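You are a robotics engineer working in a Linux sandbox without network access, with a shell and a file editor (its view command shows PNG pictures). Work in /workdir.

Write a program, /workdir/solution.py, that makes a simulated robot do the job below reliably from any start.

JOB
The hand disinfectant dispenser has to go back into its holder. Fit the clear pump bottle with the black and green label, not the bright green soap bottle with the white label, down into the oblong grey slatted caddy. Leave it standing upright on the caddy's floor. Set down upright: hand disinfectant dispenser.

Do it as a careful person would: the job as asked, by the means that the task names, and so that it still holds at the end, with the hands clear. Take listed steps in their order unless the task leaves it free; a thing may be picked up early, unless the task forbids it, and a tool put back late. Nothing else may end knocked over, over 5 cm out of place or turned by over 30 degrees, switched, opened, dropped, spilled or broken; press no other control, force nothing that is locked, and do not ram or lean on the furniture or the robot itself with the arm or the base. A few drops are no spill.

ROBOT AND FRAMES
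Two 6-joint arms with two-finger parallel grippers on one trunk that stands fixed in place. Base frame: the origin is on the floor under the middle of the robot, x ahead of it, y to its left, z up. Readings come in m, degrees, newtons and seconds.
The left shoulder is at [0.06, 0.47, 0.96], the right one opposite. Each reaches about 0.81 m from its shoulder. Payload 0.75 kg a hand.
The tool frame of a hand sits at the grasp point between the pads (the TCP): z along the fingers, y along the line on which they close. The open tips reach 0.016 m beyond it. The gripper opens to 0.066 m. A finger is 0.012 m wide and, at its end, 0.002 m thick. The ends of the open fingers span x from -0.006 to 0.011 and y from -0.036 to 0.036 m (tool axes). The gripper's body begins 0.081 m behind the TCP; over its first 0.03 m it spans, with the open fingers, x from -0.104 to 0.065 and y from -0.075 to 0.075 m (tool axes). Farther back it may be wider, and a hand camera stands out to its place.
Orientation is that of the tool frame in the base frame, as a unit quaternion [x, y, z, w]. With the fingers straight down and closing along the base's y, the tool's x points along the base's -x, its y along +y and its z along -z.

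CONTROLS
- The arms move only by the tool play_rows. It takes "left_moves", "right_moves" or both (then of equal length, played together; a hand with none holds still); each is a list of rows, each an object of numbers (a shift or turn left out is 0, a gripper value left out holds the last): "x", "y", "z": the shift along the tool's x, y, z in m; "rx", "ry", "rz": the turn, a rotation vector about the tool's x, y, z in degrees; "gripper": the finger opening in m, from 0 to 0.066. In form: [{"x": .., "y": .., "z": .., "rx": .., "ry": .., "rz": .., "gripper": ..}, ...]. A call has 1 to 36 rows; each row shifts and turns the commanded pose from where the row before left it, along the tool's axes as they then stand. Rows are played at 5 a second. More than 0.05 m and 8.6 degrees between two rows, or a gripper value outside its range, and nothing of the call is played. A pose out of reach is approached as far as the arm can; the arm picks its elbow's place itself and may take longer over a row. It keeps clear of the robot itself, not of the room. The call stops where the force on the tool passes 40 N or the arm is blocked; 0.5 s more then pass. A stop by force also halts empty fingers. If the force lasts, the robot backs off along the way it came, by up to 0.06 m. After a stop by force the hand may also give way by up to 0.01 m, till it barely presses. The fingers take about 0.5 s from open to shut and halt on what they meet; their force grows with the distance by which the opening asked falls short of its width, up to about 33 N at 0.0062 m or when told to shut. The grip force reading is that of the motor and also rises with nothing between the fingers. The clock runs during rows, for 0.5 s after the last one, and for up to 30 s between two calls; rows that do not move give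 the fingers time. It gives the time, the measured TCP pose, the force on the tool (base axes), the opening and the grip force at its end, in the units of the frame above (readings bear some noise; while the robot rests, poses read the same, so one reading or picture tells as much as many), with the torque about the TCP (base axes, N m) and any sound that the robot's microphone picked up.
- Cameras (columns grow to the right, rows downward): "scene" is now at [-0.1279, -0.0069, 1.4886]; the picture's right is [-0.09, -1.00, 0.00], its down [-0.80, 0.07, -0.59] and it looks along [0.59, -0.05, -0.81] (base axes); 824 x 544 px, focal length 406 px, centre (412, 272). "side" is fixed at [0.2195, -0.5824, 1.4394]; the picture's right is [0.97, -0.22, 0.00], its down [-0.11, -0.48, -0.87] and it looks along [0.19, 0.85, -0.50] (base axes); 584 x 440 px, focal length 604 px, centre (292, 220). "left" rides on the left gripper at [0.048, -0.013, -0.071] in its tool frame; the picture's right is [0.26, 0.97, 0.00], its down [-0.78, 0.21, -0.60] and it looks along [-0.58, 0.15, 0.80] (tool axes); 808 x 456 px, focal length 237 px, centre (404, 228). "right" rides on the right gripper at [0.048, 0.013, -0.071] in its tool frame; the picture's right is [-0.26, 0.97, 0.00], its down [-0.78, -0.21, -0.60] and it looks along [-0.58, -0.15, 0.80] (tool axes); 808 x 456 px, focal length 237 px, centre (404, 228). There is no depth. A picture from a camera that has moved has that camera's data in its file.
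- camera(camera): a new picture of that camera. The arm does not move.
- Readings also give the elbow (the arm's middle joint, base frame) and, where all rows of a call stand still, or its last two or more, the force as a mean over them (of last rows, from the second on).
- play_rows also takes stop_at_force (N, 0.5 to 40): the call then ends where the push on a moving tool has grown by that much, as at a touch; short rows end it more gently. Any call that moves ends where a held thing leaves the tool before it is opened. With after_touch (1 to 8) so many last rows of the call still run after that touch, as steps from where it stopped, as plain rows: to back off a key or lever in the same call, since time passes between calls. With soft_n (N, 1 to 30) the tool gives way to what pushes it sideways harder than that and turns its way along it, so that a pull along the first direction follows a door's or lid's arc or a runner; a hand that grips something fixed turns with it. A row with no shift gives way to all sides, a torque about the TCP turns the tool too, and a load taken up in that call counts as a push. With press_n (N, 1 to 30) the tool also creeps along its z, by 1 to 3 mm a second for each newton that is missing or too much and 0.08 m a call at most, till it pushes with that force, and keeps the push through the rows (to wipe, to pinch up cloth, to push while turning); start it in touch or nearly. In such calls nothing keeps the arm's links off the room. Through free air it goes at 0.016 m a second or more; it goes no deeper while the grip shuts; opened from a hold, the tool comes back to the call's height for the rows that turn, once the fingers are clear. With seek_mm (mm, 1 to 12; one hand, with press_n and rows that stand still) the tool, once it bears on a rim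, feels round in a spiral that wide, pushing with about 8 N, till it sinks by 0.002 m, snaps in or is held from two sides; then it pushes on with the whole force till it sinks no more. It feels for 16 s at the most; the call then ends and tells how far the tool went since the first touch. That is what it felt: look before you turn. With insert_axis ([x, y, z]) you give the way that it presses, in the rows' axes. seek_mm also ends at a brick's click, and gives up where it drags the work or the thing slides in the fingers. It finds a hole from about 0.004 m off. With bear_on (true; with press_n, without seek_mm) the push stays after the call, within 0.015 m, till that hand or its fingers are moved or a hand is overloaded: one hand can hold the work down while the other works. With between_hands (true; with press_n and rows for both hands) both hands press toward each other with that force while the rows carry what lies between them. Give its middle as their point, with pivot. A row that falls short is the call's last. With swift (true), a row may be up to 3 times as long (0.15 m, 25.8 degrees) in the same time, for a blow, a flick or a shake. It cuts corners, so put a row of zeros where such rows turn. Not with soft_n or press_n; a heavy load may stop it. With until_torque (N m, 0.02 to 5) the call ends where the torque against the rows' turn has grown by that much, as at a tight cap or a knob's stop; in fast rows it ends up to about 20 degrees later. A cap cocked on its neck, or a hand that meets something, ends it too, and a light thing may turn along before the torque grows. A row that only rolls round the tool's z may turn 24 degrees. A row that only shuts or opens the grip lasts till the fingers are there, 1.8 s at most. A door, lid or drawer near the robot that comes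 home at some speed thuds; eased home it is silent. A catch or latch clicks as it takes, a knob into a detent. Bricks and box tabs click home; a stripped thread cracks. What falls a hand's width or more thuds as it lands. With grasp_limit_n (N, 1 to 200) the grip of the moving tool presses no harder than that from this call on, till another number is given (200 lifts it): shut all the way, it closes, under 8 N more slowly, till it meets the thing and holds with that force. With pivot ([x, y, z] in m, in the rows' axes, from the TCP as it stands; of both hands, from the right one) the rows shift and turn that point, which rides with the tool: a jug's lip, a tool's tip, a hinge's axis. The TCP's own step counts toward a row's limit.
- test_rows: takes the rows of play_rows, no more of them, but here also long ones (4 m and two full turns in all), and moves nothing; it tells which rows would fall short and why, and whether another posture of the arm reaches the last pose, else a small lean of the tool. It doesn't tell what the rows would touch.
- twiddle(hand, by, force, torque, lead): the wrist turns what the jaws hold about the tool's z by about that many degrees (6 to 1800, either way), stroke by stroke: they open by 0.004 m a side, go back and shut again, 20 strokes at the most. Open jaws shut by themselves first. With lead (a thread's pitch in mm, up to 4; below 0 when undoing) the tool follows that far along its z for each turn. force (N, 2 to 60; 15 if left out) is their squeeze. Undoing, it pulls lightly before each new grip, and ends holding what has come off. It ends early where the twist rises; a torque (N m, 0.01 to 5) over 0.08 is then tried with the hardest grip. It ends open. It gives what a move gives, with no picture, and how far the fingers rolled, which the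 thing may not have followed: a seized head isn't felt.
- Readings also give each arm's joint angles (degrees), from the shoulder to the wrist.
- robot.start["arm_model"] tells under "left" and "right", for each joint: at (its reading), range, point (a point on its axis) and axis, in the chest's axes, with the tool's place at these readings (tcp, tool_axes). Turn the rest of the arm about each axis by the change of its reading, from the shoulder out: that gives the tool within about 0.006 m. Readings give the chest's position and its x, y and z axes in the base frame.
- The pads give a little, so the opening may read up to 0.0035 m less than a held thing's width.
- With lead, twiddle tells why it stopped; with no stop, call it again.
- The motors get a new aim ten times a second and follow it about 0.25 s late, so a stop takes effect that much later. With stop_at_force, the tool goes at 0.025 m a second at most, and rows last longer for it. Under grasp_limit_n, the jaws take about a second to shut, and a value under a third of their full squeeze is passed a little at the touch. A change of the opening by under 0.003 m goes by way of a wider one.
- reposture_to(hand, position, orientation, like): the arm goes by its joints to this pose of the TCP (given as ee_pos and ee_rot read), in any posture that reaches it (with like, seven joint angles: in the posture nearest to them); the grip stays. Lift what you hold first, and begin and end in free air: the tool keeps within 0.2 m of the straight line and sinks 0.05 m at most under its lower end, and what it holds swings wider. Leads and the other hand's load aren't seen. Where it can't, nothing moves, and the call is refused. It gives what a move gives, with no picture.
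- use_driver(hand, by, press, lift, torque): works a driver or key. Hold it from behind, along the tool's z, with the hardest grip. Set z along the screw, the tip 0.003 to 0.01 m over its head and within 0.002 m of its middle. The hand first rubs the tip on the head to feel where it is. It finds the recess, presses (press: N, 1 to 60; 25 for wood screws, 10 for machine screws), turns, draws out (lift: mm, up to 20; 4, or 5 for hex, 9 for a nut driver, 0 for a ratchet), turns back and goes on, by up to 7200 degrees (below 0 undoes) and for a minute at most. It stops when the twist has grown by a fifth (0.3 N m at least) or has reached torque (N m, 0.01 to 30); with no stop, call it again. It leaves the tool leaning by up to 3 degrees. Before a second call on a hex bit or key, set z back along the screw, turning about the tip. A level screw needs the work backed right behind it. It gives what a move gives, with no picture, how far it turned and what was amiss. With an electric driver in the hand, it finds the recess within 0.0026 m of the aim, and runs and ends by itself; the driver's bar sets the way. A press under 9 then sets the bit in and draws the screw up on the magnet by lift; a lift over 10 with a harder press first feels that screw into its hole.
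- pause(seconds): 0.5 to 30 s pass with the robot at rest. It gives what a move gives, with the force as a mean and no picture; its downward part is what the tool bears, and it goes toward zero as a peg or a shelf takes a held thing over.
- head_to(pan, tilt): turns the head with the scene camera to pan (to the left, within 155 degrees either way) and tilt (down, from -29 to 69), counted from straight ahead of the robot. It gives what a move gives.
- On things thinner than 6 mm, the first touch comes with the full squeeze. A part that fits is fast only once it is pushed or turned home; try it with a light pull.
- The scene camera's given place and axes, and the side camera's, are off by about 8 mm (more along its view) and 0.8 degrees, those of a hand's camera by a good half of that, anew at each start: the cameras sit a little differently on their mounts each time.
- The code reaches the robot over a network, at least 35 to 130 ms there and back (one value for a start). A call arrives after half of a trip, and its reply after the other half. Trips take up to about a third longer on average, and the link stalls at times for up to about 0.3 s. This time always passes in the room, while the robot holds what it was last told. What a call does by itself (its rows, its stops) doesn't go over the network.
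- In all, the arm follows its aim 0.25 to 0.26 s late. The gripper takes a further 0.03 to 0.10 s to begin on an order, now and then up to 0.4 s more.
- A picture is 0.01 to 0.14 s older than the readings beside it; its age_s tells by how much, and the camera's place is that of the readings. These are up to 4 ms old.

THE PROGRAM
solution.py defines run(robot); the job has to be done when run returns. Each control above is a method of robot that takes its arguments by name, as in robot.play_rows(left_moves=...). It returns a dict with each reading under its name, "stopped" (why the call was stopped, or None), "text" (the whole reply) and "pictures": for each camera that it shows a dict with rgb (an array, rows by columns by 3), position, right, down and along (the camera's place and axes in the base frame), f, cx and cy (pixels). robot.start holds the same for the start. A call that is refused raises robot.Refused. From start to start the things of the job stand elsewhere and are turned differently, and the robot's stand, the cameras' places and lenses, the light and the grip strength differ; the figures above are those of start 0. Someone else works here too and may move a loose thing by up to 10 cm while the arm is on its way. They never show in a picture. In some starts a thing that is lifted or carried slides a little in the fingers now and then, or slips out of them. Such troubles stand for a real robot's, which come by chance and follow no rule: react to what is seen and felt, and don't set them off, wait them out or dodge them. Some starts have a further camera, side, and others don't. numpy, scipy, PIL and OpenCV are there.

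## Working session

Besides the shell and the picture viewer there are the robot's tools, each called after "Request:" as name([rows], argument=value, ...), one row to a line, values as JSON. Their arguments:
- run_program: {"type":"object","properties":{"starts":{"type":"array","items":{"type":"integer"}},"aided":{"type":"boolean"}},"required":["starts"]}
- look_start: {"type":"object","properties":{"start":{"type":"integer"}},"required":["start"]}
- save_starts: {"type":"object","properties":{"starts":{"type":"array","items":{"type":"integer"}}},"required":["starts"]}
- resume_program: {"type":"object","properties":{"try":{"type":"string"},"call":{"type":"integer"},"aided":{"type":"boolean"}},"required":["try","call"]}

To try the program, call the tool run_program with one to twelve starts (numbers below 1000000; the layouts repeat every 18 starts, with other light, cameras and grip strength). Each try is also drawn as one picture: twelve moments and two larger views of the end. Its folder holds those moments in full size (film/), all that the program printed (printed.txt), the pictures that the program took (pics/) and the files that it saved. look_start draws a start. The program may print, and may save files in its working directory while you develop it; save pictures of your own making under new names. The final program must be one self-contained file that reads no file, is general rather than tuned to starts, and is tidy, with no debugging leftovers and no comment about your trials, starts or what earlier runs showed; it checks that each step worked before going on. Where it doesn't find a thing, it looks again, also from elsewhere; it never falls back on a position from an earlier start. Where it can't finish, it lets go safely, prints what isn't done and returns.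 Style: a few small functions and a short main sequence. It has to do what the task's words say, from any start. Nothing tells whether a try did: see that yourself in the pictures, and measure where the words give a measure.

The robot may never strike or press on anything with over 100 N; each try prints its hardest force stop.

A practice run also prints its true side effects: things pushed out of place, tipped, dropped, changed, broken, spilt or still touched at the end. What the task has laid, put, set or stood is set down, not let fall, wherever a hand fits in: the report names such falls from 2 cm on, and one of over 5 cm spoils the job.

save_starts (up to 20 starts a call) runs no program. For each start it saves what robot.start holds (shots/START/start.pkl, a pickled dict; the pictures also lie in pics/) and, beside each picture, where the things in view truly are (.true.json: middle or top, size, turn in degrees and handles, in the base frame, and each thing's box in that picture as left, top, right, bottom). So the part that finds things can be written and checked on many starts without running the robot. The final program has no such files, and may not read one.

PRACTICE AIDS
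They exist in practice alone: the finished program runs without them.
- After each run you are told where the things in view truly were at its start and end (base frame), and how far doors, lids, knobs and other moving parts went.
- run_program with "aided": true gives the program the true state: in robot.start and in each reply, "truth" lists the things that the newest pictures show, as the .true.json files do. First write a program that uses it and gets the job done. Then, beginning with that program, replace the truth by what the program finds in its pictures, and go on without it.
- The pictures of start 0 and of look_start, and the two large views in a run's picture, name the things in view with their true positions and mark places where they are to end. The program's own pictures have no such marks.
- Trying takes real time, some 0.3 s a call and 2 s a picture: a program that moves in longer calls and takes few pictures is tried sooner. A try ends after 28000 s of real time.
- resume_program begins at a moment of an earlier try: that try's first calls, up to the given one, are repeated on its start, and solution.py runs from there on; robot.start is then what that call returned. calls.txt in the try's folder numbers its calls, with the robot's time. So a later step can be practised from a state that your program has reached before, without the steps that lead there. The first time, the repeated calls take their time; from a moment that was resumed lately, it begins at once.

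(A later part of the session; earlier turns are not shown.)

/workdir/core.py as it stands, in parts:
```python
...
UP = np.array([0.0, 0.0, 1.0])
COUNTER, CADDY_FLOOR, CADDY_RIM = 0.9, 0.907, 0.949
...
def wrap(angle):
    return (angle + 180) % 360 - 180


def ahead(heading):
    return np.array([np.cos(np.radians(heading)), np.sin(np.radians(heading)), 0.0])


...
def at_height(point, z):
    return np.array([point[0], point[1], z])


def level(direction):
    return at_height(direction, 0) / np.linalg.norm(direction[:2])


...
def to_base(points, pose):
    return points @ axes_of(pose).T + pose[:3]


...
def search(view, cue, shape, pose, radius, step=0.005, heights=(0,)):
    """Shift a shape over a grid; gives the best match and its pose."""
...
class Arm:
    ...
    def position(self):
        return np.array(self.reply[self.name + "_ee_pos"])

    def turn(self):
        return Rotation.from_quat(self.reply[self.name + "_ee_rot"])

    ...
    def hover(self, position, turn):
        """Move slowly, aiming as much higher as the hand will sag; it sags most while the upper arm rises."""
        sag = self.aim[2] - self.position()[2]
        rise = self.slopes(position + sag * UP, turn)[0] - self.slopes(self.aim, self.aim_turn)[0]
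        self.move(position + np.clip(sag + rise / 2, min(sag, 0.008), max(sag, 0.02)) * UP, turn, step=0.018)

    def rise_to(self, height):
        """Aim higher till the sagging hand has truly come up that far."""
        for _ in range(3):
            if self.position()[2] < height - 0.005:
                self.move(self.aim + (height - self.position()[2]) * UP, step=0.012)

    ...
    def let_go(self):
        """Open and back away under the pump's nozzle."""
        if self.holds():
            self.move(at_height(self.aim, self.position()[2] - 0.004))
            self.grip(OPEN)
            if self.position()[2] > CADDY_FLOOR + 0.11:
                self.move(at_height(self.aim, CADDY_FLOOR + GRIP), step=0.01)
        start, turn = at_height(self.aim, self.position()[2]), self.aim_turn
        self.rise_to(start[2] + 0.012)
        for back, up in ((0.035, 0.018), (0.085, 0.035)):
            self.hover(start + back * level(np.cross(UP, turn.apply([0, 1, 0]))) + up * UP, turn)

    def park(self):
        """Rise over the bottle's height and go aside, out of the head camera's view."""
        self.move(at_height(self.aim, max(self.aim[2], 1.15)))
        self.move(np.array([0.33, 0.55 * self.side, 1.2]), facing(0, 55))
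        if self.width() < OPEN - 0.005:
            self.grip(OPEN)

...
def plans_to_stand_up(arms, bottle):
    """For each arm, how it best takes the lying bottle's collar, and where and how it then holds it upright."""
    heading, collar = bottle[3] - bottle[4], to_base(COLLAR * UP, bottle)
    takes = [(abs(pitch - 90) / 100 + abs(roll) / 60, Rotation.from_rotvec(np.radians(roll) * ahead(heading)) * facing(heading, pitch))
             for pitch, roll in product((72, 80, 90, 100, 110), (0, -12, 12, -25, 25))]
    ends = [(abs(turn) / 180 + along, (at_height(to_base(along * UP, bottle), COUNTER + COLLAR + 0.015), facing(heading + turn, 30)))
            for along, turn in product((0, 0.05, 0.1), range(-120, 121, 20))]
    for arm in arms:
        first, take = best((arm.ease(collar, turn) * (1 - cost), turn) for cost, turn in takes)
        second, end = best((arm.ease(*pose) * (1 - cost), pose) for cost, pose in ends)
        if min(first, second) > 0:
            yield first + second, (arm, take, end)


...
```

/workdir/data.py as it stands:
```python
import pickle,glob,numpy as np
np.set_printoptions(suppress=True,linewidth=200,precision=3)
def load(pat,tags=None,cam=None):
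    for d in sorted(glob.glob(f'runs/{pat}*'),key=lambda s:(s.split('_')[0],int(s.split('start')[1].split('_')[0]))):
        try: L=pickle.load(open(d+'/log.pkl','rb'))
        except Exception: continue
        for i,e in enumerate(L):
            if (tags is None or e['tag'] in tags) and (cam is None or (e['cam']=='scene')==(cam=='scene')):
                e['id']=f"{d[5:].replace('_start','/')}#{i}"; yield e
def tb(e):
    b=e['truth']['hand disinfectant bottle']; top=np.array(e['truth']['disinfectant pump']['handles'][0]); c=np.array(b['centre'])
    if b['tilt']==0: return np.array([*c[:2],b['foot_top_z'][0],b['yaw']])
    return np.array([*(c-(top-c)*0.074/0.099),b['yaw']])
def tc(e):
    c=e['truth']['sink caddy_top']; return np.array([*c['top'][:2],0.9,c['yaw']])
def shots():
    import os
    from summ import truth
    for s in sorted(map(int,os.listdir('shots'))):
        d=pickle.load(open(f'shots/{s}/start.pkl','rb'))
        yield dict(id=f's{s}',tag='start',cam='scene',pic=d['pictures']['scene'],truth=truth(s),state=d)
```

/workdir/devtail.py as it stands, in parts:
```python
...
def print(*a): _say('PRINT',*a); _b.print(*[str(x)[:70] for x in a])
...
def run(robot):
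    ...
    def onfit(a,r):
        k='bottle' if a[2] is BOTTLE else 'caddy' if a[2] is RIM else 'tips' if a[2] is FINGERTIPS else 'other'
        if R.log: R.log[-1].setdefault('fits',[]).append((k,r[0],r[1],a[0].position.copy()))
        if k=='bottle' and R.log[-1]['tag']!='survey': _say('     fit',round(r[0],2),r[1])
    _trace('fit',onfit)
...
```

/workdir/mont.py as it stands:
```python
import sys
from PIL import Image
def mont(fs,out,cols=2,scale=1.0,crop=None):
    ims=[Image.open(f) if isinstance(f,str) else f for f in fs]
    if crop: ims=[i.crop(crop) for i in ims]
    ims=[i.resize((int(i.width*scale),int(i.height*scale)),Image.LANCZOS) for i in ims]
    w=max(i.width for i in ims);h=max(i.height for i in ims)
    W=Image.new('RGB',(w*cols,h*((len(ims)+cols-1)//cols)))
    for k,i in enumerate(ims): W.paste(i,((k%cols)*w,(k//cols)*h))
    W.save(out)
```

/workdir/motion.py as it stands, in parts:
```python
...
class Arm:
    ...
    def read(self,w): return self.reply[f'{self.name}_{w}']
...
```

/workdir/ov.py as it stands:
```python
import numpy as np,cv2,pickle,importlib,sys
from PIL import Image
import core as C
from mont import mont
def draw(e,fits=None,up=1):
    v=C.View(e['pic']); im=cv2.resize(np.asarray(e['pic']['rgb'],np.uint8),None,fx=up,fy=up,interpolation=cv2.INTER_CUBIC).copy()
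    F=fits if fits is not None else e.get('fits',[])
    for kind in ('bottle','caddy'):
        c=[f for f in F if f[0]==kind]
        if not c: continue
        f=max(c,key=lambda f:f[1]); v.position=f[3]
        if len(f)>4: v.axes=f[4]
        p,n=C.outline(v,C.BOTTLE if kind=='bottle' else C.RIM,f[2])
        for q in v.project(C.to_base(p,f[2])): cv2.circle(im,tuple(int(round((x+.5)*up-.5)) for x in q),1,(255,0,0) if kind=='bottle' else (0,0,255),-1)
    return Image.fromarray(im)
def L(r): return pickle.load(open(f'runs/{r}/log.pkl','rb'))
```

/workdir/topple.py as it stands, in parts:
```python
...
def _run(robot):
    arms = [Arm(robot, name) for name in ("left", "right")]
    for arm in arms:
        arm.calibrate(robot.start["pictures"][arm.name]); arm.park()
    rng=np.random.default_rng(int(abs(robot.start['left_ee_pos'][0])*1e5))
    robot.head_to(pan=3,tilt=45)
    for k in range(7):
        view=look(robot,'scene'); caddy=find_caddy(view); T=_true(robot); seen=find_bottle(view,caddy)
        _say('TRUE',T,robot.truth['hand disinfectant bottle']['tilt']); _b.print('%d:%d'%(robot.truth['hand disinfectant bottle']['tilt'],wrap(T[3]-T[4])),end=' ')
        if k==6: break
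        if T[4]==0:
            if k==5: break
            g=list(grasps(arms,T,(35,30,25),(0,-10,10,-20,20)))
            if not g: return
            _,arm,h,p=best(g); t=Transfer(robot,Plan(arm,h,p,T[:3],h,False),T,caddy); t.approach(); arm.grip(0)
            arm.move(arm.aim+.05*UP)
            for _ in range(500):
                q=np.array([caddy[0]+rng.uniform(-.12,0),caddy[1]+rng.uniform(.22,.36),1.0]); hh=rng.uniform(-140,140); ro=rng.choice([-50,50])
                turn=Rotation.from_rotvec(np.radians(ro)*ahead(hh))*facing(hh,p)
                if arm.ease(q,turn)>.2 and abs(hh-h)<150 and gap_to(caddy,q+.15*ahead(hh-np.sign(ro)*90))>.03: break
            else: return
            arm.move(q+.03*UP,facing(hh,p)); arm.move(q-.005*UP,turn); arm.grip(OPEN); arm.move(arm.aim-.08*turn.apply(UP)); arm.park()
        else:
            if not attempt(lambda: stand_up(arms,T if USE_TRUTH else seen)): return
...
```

```bash
cd /workdir && grep -v park runs/017_start201/say.txt | sed -n '20,90p' | cut -c1-135 | sed 's/  */ /g'
```

```text
9 15.8s r approach [0.473 0.016 1.005] err [ 4. -1. -6.] F [10. 10. 3.] w 0.0659
10 PIC 2 right sight_from_hand true [0.537, 0.083, 0.974] 44.0 0 caddy [0.51, -0.13] -90.0
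 fit 0.86 [ 0.539 0.073 0.896 41.921 0.005 2.561]
11 17.0s r approach [0.503 0.041 0.993] err [-2. -2. 0.] F [-12. -17. 0.] w 0.0659
12 PIC 3 right sight_from_hand true [0.537, 0.083, 0.974] 44.0 0 caddy [0.51, -0.13] -90.0
 fit 0.84 [ 0.54 0.073 0.895 36.481 -0.4 -0.048]
13 18.9s r approach [0.542 0.074 0.982] err [ 0. -1. 1.] F [-16. -24. -2.] w 0.0659
14 20.4s r grip [0.543 0.075 0.983] err [ 1. -0. 2.] F [ -6. -10. 2.] w 0.0475
15 21.4s r _run [0.542 0.074 1.008] err [ -0. -1. -23.] F [ -9. -13. -8.] w 0.0475
16 23.1s r _run [0.387 0.158 0.999] err [ 1. 3. -31.] F [13. 24. -3.] w 0.0475
17 25.3s r _run [0.386 0.156 0.997] err [0. 1. 2.] F [-7. -7. 2.] w 0.0475
18 26.7s r grip [0.386 0.156 0.996] err [0. 1. 1.] F [0. 0. 0.] w 0.0659
19 27.8s r _run [0.389 0.083 1.002] err [ 2. 4. -18.] F [14. 17. -3.] w 0.0659
22 PIC 4 scene _run true [0.387, 0.085, 0.925] 27.0 89 caddy [0.51, -0.13] -90.0
 caddy [ 0.496 -0.137 0.9 90.532 0. 0. ]
 fit 0.53 [ 0.342 0.122 0.9 29.273 0. 0. ]
 fit 0.54 [ 0.342 0.122 0.9 30.228 0. 0. ]
 fit 0.53 [ 0.342 0.122 0.9 30.623 0. 0. ]
 fit 0.37 [ 0.355 0.117 0.9 112.427 0. 0. ]
 fit 0.34 [ 0.335 0.129 0.9 115.324 0. 0. ]
 fit 0.34 [ 0.33 0.126 0.9 118.879 0. 0. ]
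 fit 0.53 [ 0.342 0.124 0.9 192.825 0. 0. ]
 fit 0.59 [ 0.341 0.122 0.9 219.624 0. 0. ]
 fit 0.59 [ 0.341 0.122 0.9 220.579 0. 0. ]
 fit 0.61 [ 0.354 0.118 0.9 293.935 0. 0. ]
 fit 0.63 [ 0.347 0.132 0.9 298.522 0. 0. ]
 fit 0.63 [ 0.347 0.132 0.9 298.817 0. 0. ]
 bottle [ 0.347 0.132 0.9 298.522 0. 0. ] 0.63
TRUE [ 0.354 0.151 0.924 26.565 90. 0. ] 89
23 38.3s l swing_up [0.364 0.132 1.115] err [-0. 1. -7.] F [-11. 13. -11.] w 0.0659
24 39.5s l swing_up [0.365 0.13 1.005] err [ 1. -1. -17.] F [ 12. -14. 2.] w 0.0659
25 PIC 5 left sight_from_hand true [0.387, 0.085, 0.925] 27.0 89 caddy [0.51, -0.13] -90.0
 fit 0.87 [ 0.353 0.143 0.93 26.116 93.071 -0.097]
26 41.6s l swing_up [0.408 0.034 0.998] err [ 0. 3. -8.] F [-15. 20. -8.] w 0.0659
27 43.6s l swing_up [0.415 0.023 0.921] err [ 2. 4. -3.] F [ 3. -1. 6.] w 0.0659
28 47.0s l grip [0.41 0.019 0.919] err [-3. -1. -5.] F [ 8. -13. 14.] w 0.0292
29 49.1s l swing_up [0.399 0.05 0.977] err [ 1. -2. -29.] F [ 13. -16. -0.] w 0.0289
30 51.4s l swing_up [0.355 0.148 1.065] err [ 1. -3. -17.] F [11. -9. 0.] w 0.0289
31 52.8s l lower_to_touch [0.354 0.15 1.056] err [-0. -1. -6.] F [ 4. -3. 4.] w 0.0289
32 53.8s l lower_to_touch [0.353 0.15 1.05 ] err [-1. -1. -1.] F [-0. 0. 4.] w 0.0289
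33 54.8s l lower_to_touch [0.354 0.15 1.041] err [-0. -1. -0.] F [-0. 0. 5.] w 0.0289
34 55.7s l lower_to_touch [0.354 0.15 1.041] err [ 1. -1. 10.] F [ 3. -2. 12.] w 0.0289
35 56.5s l let_go [0.354 0.151 1.039] err [0. 0. 2.] F [-2. -1. 3.] w 0.0289
36 58.3s l grip [0.354 0.152 1.038] err [0. 1. 1.] F [-5. 3. -2.] w 0.0659
37 59.9s l let_go [0.355 0.149 1.005] err [ 2. -2. 17.] F [-4. 0. 15.] w 0.0659
38 60.8s l rise_to [0.355 0.15 1.004] err [ 1. -1. 4.] F [0. 1. 5.] w 0.0662
39 61.8s l rise_to [0.354 0.151 1.005] err [ 0. -0. -8.] F [ 1. -2. -2.] w 0.0662
40 62.8s l rise_to [0.355 0.153 1.005] err [ 1. 1. -20.] F [ 2. -2. -9.] w 0.0662
41 64.0s l let_go [0.34 0.182 1.031] err [ 2. -1. -12.] F [10. -9. -3.] w 0.0662
42 65.1s l let_go [0.319 0.225 1.05 ] err [ 3. -2. -9.] F [10. -8. -2.] w 0.0662
45 PIC 6 scene _run true [0.422, 0.312, 0.925] 95.0 89 caddy [0.51, -0.13] -90.0
 caddy [ 0.495 -0.137 0.9 90.526 0. 0. ]
 fit 0.43 [0.371 0.303 0.9 5.966 0. 0. ]
 fit 0.35 [ 0.355 0.293 0.9 33.439 0. 0. ]
 fit 0.4 [ 0.361 0.304 0.9 105.209 0. 0. ]
 fit 0.4 [ 0.359 0.311 0.9 100.927 0. 0. ]
 fit 0.39 [ 0.36 0.309 0.9 104.441 0. 0. ]
 fit 0.41 [ 0.357 0.305 0.9 151.111 0. 0. ]
 fit 0.35 [ 0.371 0.304 0.9 187.517 0. 0. ]
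 fit 0.37 [ 0.355 0.303 0.9 162.643 0. 0. ]
 fit 0.57 [ 0.361 0.303 0.9 277.301 0. 0. ]
 fit 0.6 [ 0.36 0.309 0.9 282.854 0. 0. ]
 fit 0.6 [ 0.36 0.307 0.9 285.97 0. 0. ]
 fit 0.64 [ 0.359 0.306 0.9 333.019 0. 0. ]
 bottle [ 0.359 0.306 0.9 333.019 0. 0. ] 0.64
TRUE [ 0.348 0.305 0.924 95.194 90. 0. ] 89
46 73.0s l swing_up [0.389 0.31 1.126] err [0. 1. 2.] F [-12. 6. -10.] w 0.0659
47 74.1s l swing_up [0.39 0.308 1.02 ] err [ 2. -0. -4.] F [11. -6. 4.] w 0.0659
48 PIC 7 left sight_from_hand true [0.422, 0.312, 0.925] 95.0 89 caddy [0.51, -0.13] -90.0
 fit 0.89 [ 0.345 0.302 0.927 92.647 90.195 -0.189]
49 76.1s l swing_up [0.481 0.309 1.002] err [-2. 1. -1.] F [-17. 6. -6.] w 0.0659
```

View /workdir/runs/017_start201/film.png

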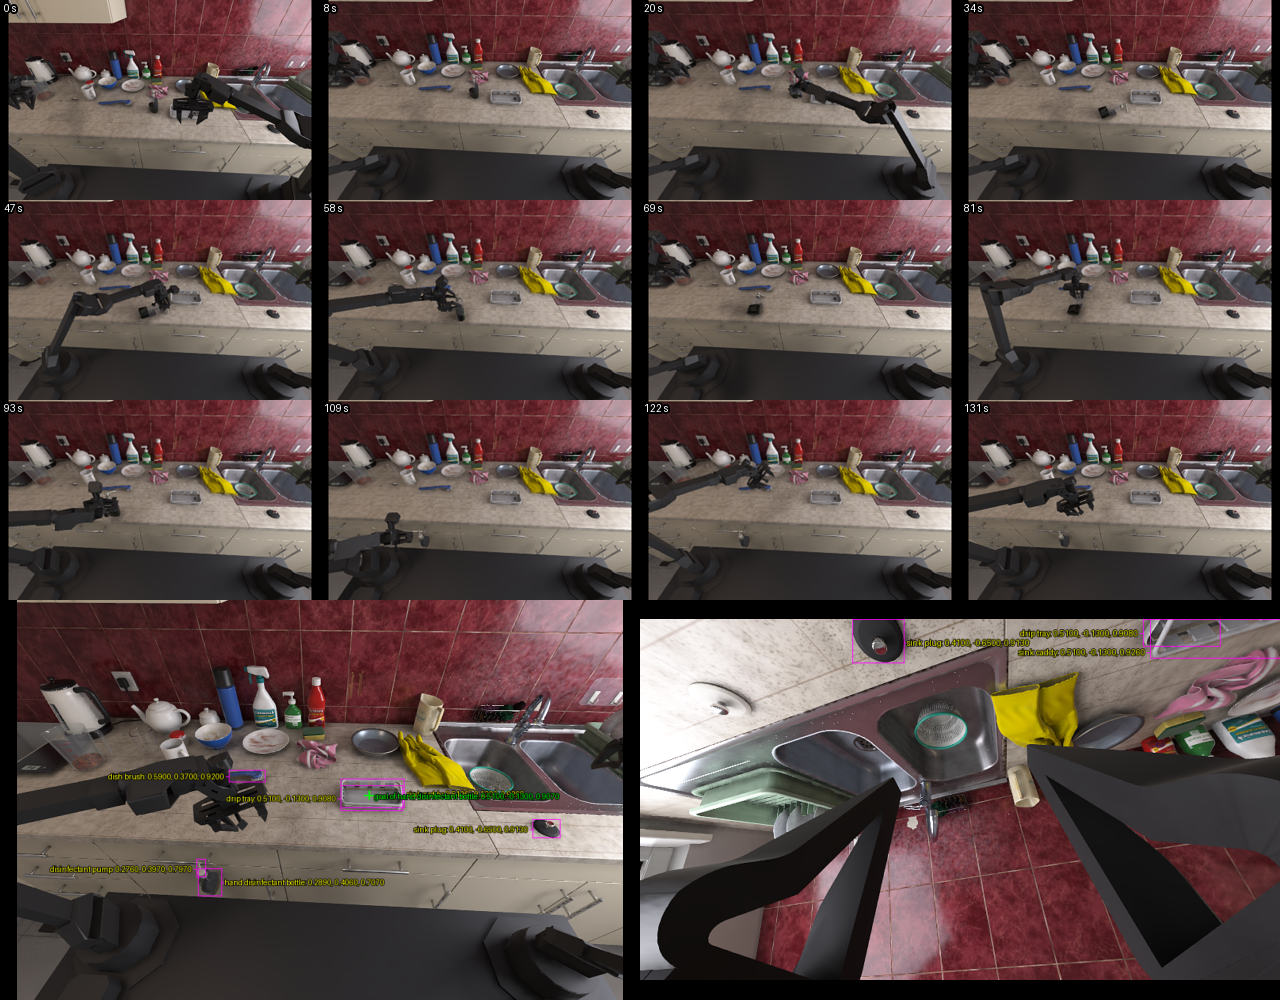

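```bash
cd /workdir && cat > solution.py <<'E'
import numpy as np
from scipy.spatial.transform import Rotation as R
def run(robot):
    q=R.from_quat(robot.start['left_ee_rot']); print(q.apply([0,0,1]).round(2),q.apply([0,1,0]).round(2))
    def shot():
        robot.camera(camera='left'); c=robot.camera(camera='side')
        print([(t.get('centre'),t.get('tilt'),t.get('yaw')) for t in c.get('truth',[]) if 'disinf' in t['name']])
    shot(); robot.play_rows(left_moves=[{'gripper':.066}]); shot()
    r=robot.play_rows(left_moves=[dict(zip('xyz',q.inv().apply([0,0,-.01]).tolist()))]*5); shot()
E
```

```text
(no output)
```

Request:
resume_program(try="017_start201", call=35, aided=true)

```text
start 201: the program ran to its end; ended at 60 s after 8 calls; force stops 0; side effects: hand rub is still touched; picture: runs/018_start201/film.png
truly, at the start (base frame, m): hand disinfectant bottle middle [0.537, 0.083, 0.974], turned 44.0 degrees; sink caddy top [0.51, -0.13, 0.907], turned -90.0 degrees; sink caddy middle [0.51, -0.13, 0.926], turned -90.0 degrees; drip tray middle [0.51, -0.13, 0.908], turned -90.0 degrees; steel wool tuft middle [0.508, -0.194, 0.915], turned -90.0 degrees; disinfectant pump middle [0.535, 0.074, 1.065], slid to -0.0 (shut 0.0, open 0.009); teaspoon middle [0.62, 0.74, 0.907], turned -80.0 degrees; mug middle [0.66, 0.58, 0.947], turned -120.0 degrees; measuring jug middle [0.665, 0.95, 0.972], turned -70.0 degrees
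truly, at the end (base frame, m): hand disinfectant bottle middle [0.35, 0.143, 0.974], turned 21.0 degrees; sink caddy top [0.51, -0.13, 0.907], turned -90.0 degrees; disinfectant pump middle [0.346, 0.134, 1.065], slid to -0.0 (shut 0.0, open 0.009); sink plug middle [0.41, -0.65, 0.913], turned -90.0 degrees; dish brush middle [0.59, 0.37, 0.92], turned -90.0 degrees; sink caddy middle [0.51, -0.13, 0.926], turned -90.0 degrees; drip tray middle [0.51, -0.13, 0.908], turned -90.0 degrees; steel wool tuft middle [0.508, -0.194, 0.915], turned -90.0 degrees; dish cloth middle [0.761, 0.069, 0.914], its own corners [[0.722, 0.1, 0.901], [0.678, 0.025, 0.902], [0.844, -0.002, 0.901], [0.853, 0.168, 0.904]], 29% lying open; store cupboard drawer middle [0.6, -0.142, 0.777], slid to 0.0 (shut 0.0, open 0.595)
truly, parts that move: disinfectant pump slides from 0 (shut) to 9 (open) mm: -0 at the start, -0 to -0 on the way, -0 at the end; store cupboard drawer slides from 0 (shut) to 595 (open) mm: 0 at the start, 0 to 0 on the way, 0 at the end; pan cupboard drawer slides from 0 (shut) to 595 (open) mm: 0 at the start, 0 to 0 on the way, 0 at the end
[ 0.4  -0.77 -0.5 ] [0.89 0.45 0.01]
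[([0.346, 0.154, 0.976], 8, 20.0), ([0.336, 0.158, 1.067], None, None)]
[([0.35, 0.145, 0.974], 0, 20.0), ([0.345, 0.138, 1.065], None, None)]
[([0.35, 0.143, 0.974], 1, 21.0), ([0.346, 0.133, 1.065], None, None)]
```

```bash
cd /workdir && python - <<'E'
from ov import *
import glob
l=sorted(glob.glob('runs/018_start201/pics/*left.png'))[-3:]; s=sorted(glob.glob('runs/018_start201/pics/*side.png'))[-3:]
print(Image.open(s[0]).size)
mont([Image.open(f).crop((150,0,660,456)) for f in l]+[Image.open(f).resize((510,384)) for f in s],'pics/a.png',3,1)
E
```

```text
(584, 440)
```

View /workdir/pics/a.png

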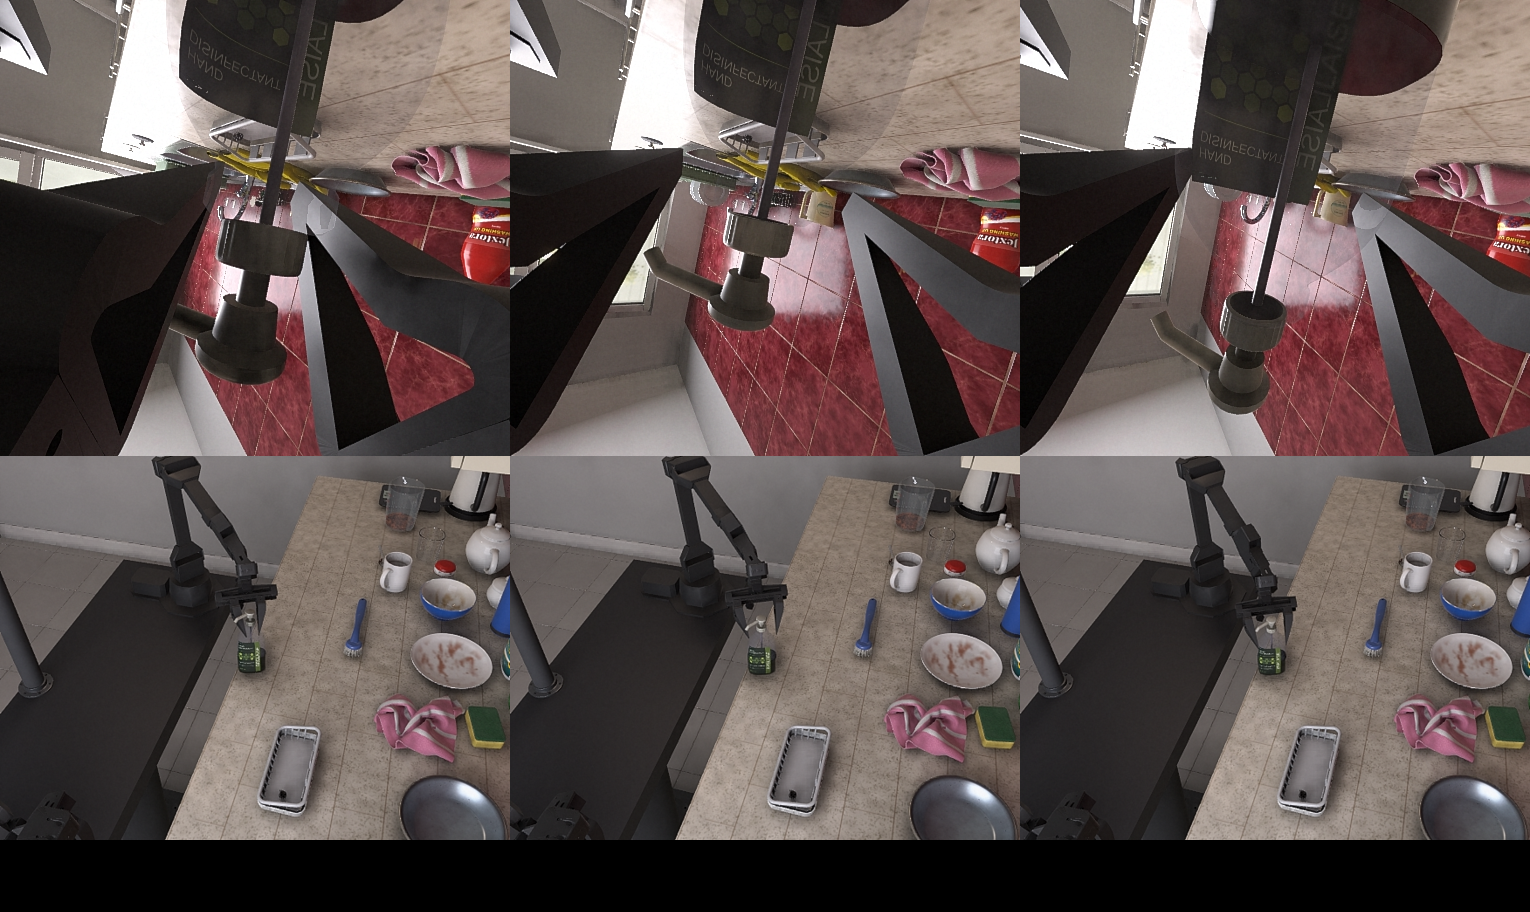

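```bash
cd /workdir && python - <<'E'
s=open('core.py').read()
def rep(a,b):
    global s
    assert s.count(a)==1,(a,s.count(a))
    s=s.replace(a,b)
a=s.index('            if self.position()[2] > CADDY_FLOOR + 0.11:'); b=s.index('    def park(self)')
s=s[:a]+'''        start, turn = at_height(self.aim, self.position()[2] - 0.004), self.aim_turn
        self.rise_to(CADDY_RIM + 0.05)
        for back, up in ((0.035, 0.057), (0.085, 0.074)):
            place = start + back * level(np.cross(UP, turn.apply([0, 1, 0])))
            self.hover(at_height(place, max(start[2], CADDY_RIM + up)), turn)

'''+s[b:]
rep('product((0, 0.05, 0.1), range(-120','product((0.02, 0.06, 0.1), range(-120')
open('core.py','w').write(s)
s=open('devtail.py').read()
rep("R.log[-1]['tag']!='survey'","R.log[-1]['tag'] not in('survey','_run')")
open('devtail.py','w').write(s)
s=open('topple.py').read()
rep("if k==6: break","if k==6 or T[2]<.89: break")
open('topple.py','w').write(s)
E
cat core.py devtail.py topple.py > solution.py
```

```text
(no output)
```

Request:
run_program(starts=[201,202,203,205,207,211], aided=true)

```text
start 201: the program ran to its end; ended at 138 s after 89 calls; force stops 0; side effects: hand rub pump is still touched; picture: runs/019_start201/film.png
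truly, at the start (base frame, m): hand disinfectant bottle middle [0.537, 0.083, 0.974], turned 44.0 degrees; sink caddy top [0.51, -0.13, 0.907], turned -90.0 degrees; sink caddy middle [0.51, -0.13, 0.926], turned -90.0 degrees; drip tray middle [0.51, -0.13, 0.908], turned -90.0 degrees; steel wool tuft middle [0.508, -0.194, 0.915], turned -90.0 degrees; disinfectant pump middle [0.535, 0.074, 1.065], slid to -0.0 (shut 0.0, open 0.009); teaspoon middle [0.62, 0.74, 0.907], turned -80.0 degrees; mug middle [0.66, 0.58, 0.947], turned -120.0 degrees; measuring jug middle [0.665, 0.95, 0.972], turned -70.0 degrees
truly, at the end (base frame, m): hand disinfectant bottle middle [0.324, 0.513, 1.148], turned 56.0 degrees; sink caddy top [0.51, -0.13, 0.907], turned -90.0 degrees; disinfectant pump middle [0.328, 0.507, 1.239], slid to -0.0 (shut 0.0, open 0.009); sink plug middle [0.41, -0.65, 0.913], turned -90.0 degrees; dish brush middle [0.59, 0.37, 0.92], turned -90.0 degrees; mug middle [0.66, 0.58, 0.947], turned -120.0 degrees
truly, parts that move: disinfectant pump slides from 0 (shut) to 9 (open) mm: -0 at the start, -0 to -0 on the way, -0 at the end; store cupboard drawer slides from 0 (shut) to 595 (open) mm: 0 at the start, 0 to 0 on the way, 0 at the end; pan cupboard drawer slides from 0 (shut) to 595 (open) mm: 0 at the start, 0 to 0 on the way, 0 at the end; dial turns from 0 (shut) to 355 (open) degrees: 0 at the start, 0 to 0 on the way, 0 at the end
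0:44 89:-64 0:21 0:-80 21:90 Trouble: the fallen bottle is not where it was seen
21:158 Trouble: the fallen bottle is not where it was seen
3:56

start 202: the program ran to its end; ended at 135 s after 92 calls; force stops 0; side effects: none; picture: runs/019_start202/film.png
truly, at the start (base frame, m): hand disinfectant bottle middle [0.37, 0.233, 0.974], turned -14.0 degrees; sink caddy top [0.46, -0.03, 0.907], turned -90.0 degrees; disinfectant pump middle [0.362, 0.23, 1.065], slid to -0.0 (shut 0.0, open 0.009); sink plug middle [0.36, -0.55, 0.913], turned -90.0 degrees; sink caddy middle [0.46, -0.03, 0.926], turned -90.0 degrees; drip tray middle [0.46, -0.03, 0.908], turned -90.0 degrees; steel wool tuft middle [0.458, -0.094, 0.915], turned -90.0 degrees; dish brush middle [0.54, 0.47, 0.92], turned -90.0 degrees; rubber glove middle [0.657, -0.315, 0.924]
truly, at the end (base frame, m): hand disinfectant bottle middle [0.339, 0.211, 0.974], turned -31.0 degrees; sink caddy top [0.46, -0.03, 0.907], turned -90.0 degrees; sink plug middle [0.36, -0.55, 0.913], turned -90.0 degrees; dish brush middle [0.54, 0.47, 0.92], turned -90.0 degrees; mug middle [0.61, 0.68, 0.947], turned -120.0 degrees; teaspoon middle [0.57, 0.84, 0.907], turned -80.0 degrees; pan cupboard drawer middle [0.55, 0.567, 0.777], slid to 0.0 (shut 0.0, open 0.595); disinfectant pump middle [0.33, 0.21, 1.065], slid to -0.0 (shut 0.0, open 0.009); sink plug middle [0.36, -0.85, 0.913], turned -90.0 degrees; cereal bowl middle [0.765, 0.6, 0.934], turned -90.0 degrees; dial middle [0.76, 0.76, 0.948], turned to 0.0 degrees (shut 0.0, open 355.0)
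truly, parts that move: disinfectant pump slides from 0 (shut) to 9 (open) mm: -0 at the start, -0 to 0.5 on the way, -0 at the end; store cupboard drawer slides from 0 (shut) to 595 (open) mm: 0 at the start, 0 to 0 on the way, 0 at the end; pan cupboard drawer slides from 0 (shut) to 595 (open) mm: 0 at the start, 0 to 0 on the way, 0 at the end; dial turns from 0 (shut) to 355 (open) degrees: 0 at the start, 0 to 0 on the way, 0 at the end
0:-14 0:-48 0:-43 90:26 Trouble: the fingers did not close on the bottle's collar
90:22 0:-31

start 203: the program ran to its end; ended at 134 s after 80 calls; force stops 0; side effects: hand rub tipped; hand rub on the floor; picture: runs/019_start203/film.png
truly, at the start (base frame, m): hand disinfectant bottle middle [0.321, 0.233, 0.974], turned -5.0 degrees; sink caddy top [0.46, -0.08, 0.907], turned -90.0 degrees; disinfectant pump middle [0.314, 0.228, 1.065], slid to -0.0 (shut 0.0, open 0.009); sink caddy middle [0.46, -0.08, 0.926], turned -90.0 degrees; drip tray middle [0.46, -0.08, 0.908], turned -90.0 degrees; steel wool tuft middle [0.458, -0.145, 0.915], turned -90.0 degrees; dish brush middle [0.54, 0.42, 0.92], turned -90.0 degrees; store cupboard drawer middle [0.55, -0.092, 0.777], slid to 0.0 (shut 0.0, open 0.595); dish cloth middle [0.711, 0.119, 0.914], its own corners [[0.672, 0.15, 0.901], [0.628, 0.075, 0.902], [0.794, 0.048, 0.901], [0.803, 0.218, 0.904]], 29% lying open
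truly, at the end (base frame, m): hand disinfectant bottle middle [0.213, 0.195, 0.025], turned -149.0 degrees; sink caddy top [0.46, -0.08, 0.907], turned -90.0 degrees; sink plug middle [0.36, -0.6, 0.913], turned -90.0 degrees; dish brush middle [0.54, 0.42, 0.92], turned -90.0 degrees; mug middle [0.61, 0.63, 0.947], turned -120.0 degrees; teaspoon middle [0.57, 0.79, 0.907], turned -80.0 degrees
truly, parts that move: disinfectant pump slides from 0 (shut) to 9 (open) mm: -0 at the start, -0 to -0 on the way, -0 at the end; store cupboard drawer slides from 0 (shut) to 595 (open) mm: 0 at the start, 0 to 0 on the way, 0 at the end; pan cupboard drawer slides from 0 (shut) to 595 (open) mm: 0 at the start, 0 to 0 on the way, 0 at the end
0:-5 90:-154 Trouble: the fingers did not close on the bottle's collar
90:-152 89:-78 Trouble: the fallen bottle is not where it was seen
89:-78 Trouble: the fallen bottle is not where it was seen
89:-78 Trouble: the fallen bottle is not where it was seen
89:-78

start 205: the program ran to its end; ended at 146 s after 98 calls; force stops 0; side effects: hand rub tipped; picture: runs/019_start205/film.png
truly, at the start (base frame, m): hand disinfectant bottle middle [0.508, 0.291, 0.974], turned 30.0 degrees; sink caddy top [0.51, -0.03, 0.907], turned -90.0 degrees; steel wool tuft middle [0.508, -0.094, 0.915], turned -90.0 degrees; sink caddy middle [0.51, -0.03, 0.926], turned -90.0 degrees; drip tray middle [0.51, -0.03, 0.908], turned -90.0 degrees; disinfectant pump middle [0.504, 0.283, 1.065], slid to -0.0 (shut 0.0, open 0.009); teaspoon middle [0.62, 0.84, 0.907], turned -80.0 degrees
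truly, at the end (base frame, m): hand disinfectant bottle middle [0.497, 0.291, 0.924], turned -11.0 degrees; sink caddy top [0.51, -0.03, 0.907], turned -90.0 degrees; sink plug middle [0.41, -0.55, 0.913], turned -90.0 degrees; sink plug middle [0.41, -0.85, 0.913], turned -90.0 degrees
truly, parts that move: disinfectant pump slides from 0 (shut) to 9 (open) mm: -0 at the start, -0 to 0.1 on the way, -0 at the end; store cupboard drawer slides from 0 (shut) to 595 (open) mm: 0 at the start, 0 to 0 on the way, 0 at the end; pan cupboard drawer slides from 0 (shut) to 595 (open) mm: 0 at the start, 0 to 0 on the way, 0 at the end
0:30 90:-154 0:-174 0:56 0:-75 90:79 Trouble: the fallen bottle is not where it was seen
90:79

start 207: the program ran to its end; ended at 141 s after 87 calls; force stops 0; side effects: none; picture: runs/019_start207/film.png
truly, at the start (base frame, m): hand disinfectant bottle middle [0.365, 0.072, 0.974], turned -172.0 degrees; sink caddy top [0.46, -0.13, 0.907], turned -90.0 degrees; disinfectant pump middle [0.371, 0.078, 1.065], slid to -0.0 (shut 0.0, open 0.009); sink caddy middle [0.46, -0.13, 0.926], turned -90.0 degrees; drip tray middle [0.46, -0.13, 0.908], turned -90.0 degrees; steel wool tuft middle [0.458, -0.194, 0.915], turned -90.0 degrees; dish brush middle [0.54, 0.37, 0.92], turned -90.0 degrees; store cupboard drawer middle [0.55, -0.142, 0.777], slid to 0.0 (shut 0.0, open 0.595)
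truly, at the end (base frame, m): hand disinfectant bottle middle [0.279, 0.118, 0.974], turned 105.0 degrees; sink caddy top [0.46, -0.13, 0.907], turned -90.0 degrees; sink plug middle [0.36, -0.65, 0.913], turned -90.0 degrees; mug middle [0.61, 0.58, 0.947], turned -120.0 degrees; dish brush middle [0.54, 0.37, 0.92], turned -90.0 degrees; teaspoon middle [0.57, 0.74, 0.907], turned -80.0 degrees
truly, parts that move: disinfectant pump slides from 0 (shut) to 9 (open) mm: -0 at the start, -0 to -0 on the way, -0 at the end; store cupboard drawer slides from 0 (shut) to 595 (open) mm: 0 at the start, 0 to 0 on the way, 0 at the end; pan cupboard drawer slides from 0 (shut) to 595 (open) mm: 0 at the start, 0 to 0 on the way, 0 at the end
0:-172 0:76 89:74 Trouble: the fingers did not close on the bottle's collar
89:77 Trouble: stopped in row 8 (left hand): the held thing left the tool; the comman
89:91 0:105

start 211: the program ran to its end; ended at 147 s after 97 calls; force stops 0; side effects: none; picture: runs/019_start211/film.png
truly, at the start (base frame, m): hand disinfectant bottle middle [0.391, 0.121, 0.974], turned 34.0 degrees; sink caddy top [0.46, -0.08, 0.907], turned -90.0 degrees; disinfectant pump middle [0.388, 0.113, 1.065], slid to -0.0 (shut 0.0, open 0.009); steel wool tuft middle [0.458, -0.144, 0.915], turned -90.0 degrees; sink caddy middle [0.46, -0.08, 0.926], turned -90.0 degrees; drip tray middle [0.46, -0.08, 0.908], turned -90.0 degrees; teaspoon middle [0.57, 0.79, 0.907], turned -80.0 degrees; mug middle [0.61, 0.63, 0.947], turned -120.0 degrees; measuring jug middle [0.615, 1.0, 0.972], turned -70.0 degrees; store cupboard drawer middle [0.55, -0.092, 0.777], slid to 0.0 (shut 0.0, open 0.595); tumbler middle [0.71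, 0.82, 0.946], turned -90.0 degrees; dish brush middle [0.54, 0.42, 0.92], turned -90.0 degrees; pan cupboard drawer middle [0.55, 0.517, 0.777], slid to 0.0 (shut 0.0, open 0.595)
truly, at the end (base frame, m): hand disinfectant bottle middle [0.331, 0.113, 0.974], turned -57.0 degrees; sink caddy top [0.46, -0.08, 0.907], turned -90.0 degrees; sink plug middle [0.36, -0.6, 0.913], turned -90.0 degrees; disinfectant pump middle [0.322, 0.117, 1.065], slid to -0.0 (shut 0.0, open 0.009); dish brush middle [0.54, 0.42, 0.92], turned -90.0 degrees
truly, parts that move: disinfectant pump slides from 0 (shut) to 9 (open) mm: -0 at the start, -0 to -0 on the way, -0 at the end; store cupboard drawer slides from 0 (shut) to 595 (open) mm: 0 at the start, 0 to 0 on the way, 0 at the end; pan cupboard drawer slides from 0 (shut) to 595 (open) mm: 0 at the start, 0 to 0 on the way, 0 at the end
0:34 90:-128 0:-29 89:-138 0:-20 0:-57
```

```bash
cd /workdir && cat > t21.py <<'E'
import sys,re,glob,numpy as np,core as C
np.set_printoptions(suppress=True,linewidth=200,precision=3)
arr=lambda s:np.array(re.search(r'\[([^]]*)\]',s).group(1).split(),float)
for d in sorted(glob.glob(f'runs/{sys.argv[1]}*')):
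    T=None
    for l in open(d+'/say.txt'):
        if l.startswith('TRUE'):
            if T is not None and T[4]: print('-> tilt',l.split()[-1])
            T=arr(l)
            if T[4]: print(d[5:],'hd %d lean %d'%(C.wrap(T[3]-T[4]),T[4]),end=' '); col=C.to_base(C.COLLAR*C.UP,T); u=C.ahead(T[3]-T[4]); A=np.array([u,np.cross(C.UP,u),C.UP])
        elif T is not None and T[4]:
            if l.startswith('     fit'): f=arr(l); print('fit',l.split()[1],(A@(C.to_base(C.COLLAR*C.UP,f)-col)*1000).round(),end=' ')
            elif ' grip ' in l and float(l.split()[-1])<.06: print('#'+l.split()[0],l.split()[2],'grip',(A@(arr(l)-col)*1000).round(),l.split()[-1],end=' ')
            elif 'lower_to' in l: z=arr(l)[2]; w=l.split()[-1]
            elif ' grip ' in l and 'z' in dir(): print('down',z,w,end=' '); del z
    print()
E
python t21.py 019
```

```text
019_start201 hd -64 lean 90 fit 0.89 [ 7. -9.  0.] #28 l grip [  6. -14.  -5.] 0.0294 down 1.042 0.0289 -> tilt 0
019_start201 hd 90 lean -90 fit 0.3 [-43. -39.  -2.] -> tilt 21
019_start201 hd 158 lean -90 fit 0.35 [  3. -17.  24.] -> tilt 3

019_start202 hd 26 lean -90 fit 0.77 [ 4.  1. -4.] -> tilt 90
019_start202 hd 22 lean -90 fit 0.8 [ 3. -0. -2.] #77 l grip [-33.  -9.  -7.] 0.0185 down 1.056 0.0157 -> tilt 0

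019_start203 hd -154 lean 90 fit 0.62 [-7.  0. -3.] #28 l grip [-7.  1.  6.] 0.0341 -> tilt 90
019_start203 hd -152 lean 90 fit 0.67 [-6. -1. -3.] #43 l grip [-7. -1.  4.] 0.0335 down 1.036 0.0325 -> tilt 89
019_start203 hd -78 lean -90 fit 0.11 [  9. -13.   0.] -> tilt 89
019_start203 hd -78 lean -90 fit 0.17 [ -6.  -7. -12.] -> tilt 89
019_start203 hd -78 lean -90 fit 0.17 [ -6. -12.   2.] -> tilt 89
019_start203 hd -78 lean -90 
019_start205 hd -154 lean -90 fit 0.67 [ 11.  -0. -30.] #28 l grip [12. -4.  2.] 0.0198 down 1.058 0.0193 -> tilt 0
019_start205 hd 79 lean -90 fit 0.35 [-17.  11.   2.] -> tilt 90
019_start205 hd 79 lean -90 
019_start207 hd 74 lean 90 fit 0.74 [ 14. -15.  10.] #46 l grip [ 15. -15.   4.] 0.0003 -> tilt 89
019_start207 hd 77 lean 90 fit 0.71 [ 13. -18.  10.] #60 l grip [ 15. -19.   5.] 0.0302 -> tilt 89
019_start207 hd 91 lean 90 fit 0.85 [  9. -22.  13.] #76 l grip [ 10. -22.   0.] 0.0293 down 1.055 0.0273 -> tilt 0

019_start211 hd -128 lean 90 fit 0.68 [ 9.  3. -7.] #28 l grip [ 7.  1. -5.] 0.0303 down 1.03 0.0299 -> tilt 0
019_start211 hd -138 lean 90 fit 0.89 [ 5.  4. -3.] #66 l grip [ 3.  2. -3.] 0.0304 down 1.029 0.0298 -> tilt 0
```

```bash
cd /workdir && cat >> data.py <<'E'
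def tpose(e):
    import core as C
    b=e['truth']['hand disinfectant bottle']; top=np.array(e['truth']['disinfectant pump']['handles'][0]); c=np.array(b['centre']); u=(top-c)/np.linalg.norm(top-c)
    if b['tilt']<20: return np.r_[c[:2],b['foot_top_z'][0],b['yaw'],0,0]
    h=np.degrees(np.arctan2(u[1],u[0])); s=90 if abs(C.wrap(b['yaw']-90-h))<90 else -90
    return np.r_[C.at_height(c-.074*u,.924),h+s,s,0]
E
python - <<'E'
from ov import *
from data import *
ims=[]
for e in load('019',['sight_from_hand']):
    if e['truth']['hand disinfectant bottle']['tilt']>80: ims.append(draw(e).crop((200,0,600,300))); print(e['id'],end=' ')
mont(ims[:16],'pics/a.png',4,0.9)
E
```

```text
019/201#5 019/202#14 019/202#16 019/203#5 019/203#7 019/203#9 019/203#11 019/203#13 019/205#5 019/205#20 019/207#10 019/207#12 019/207#14 019/211#5 019/211#11 
```

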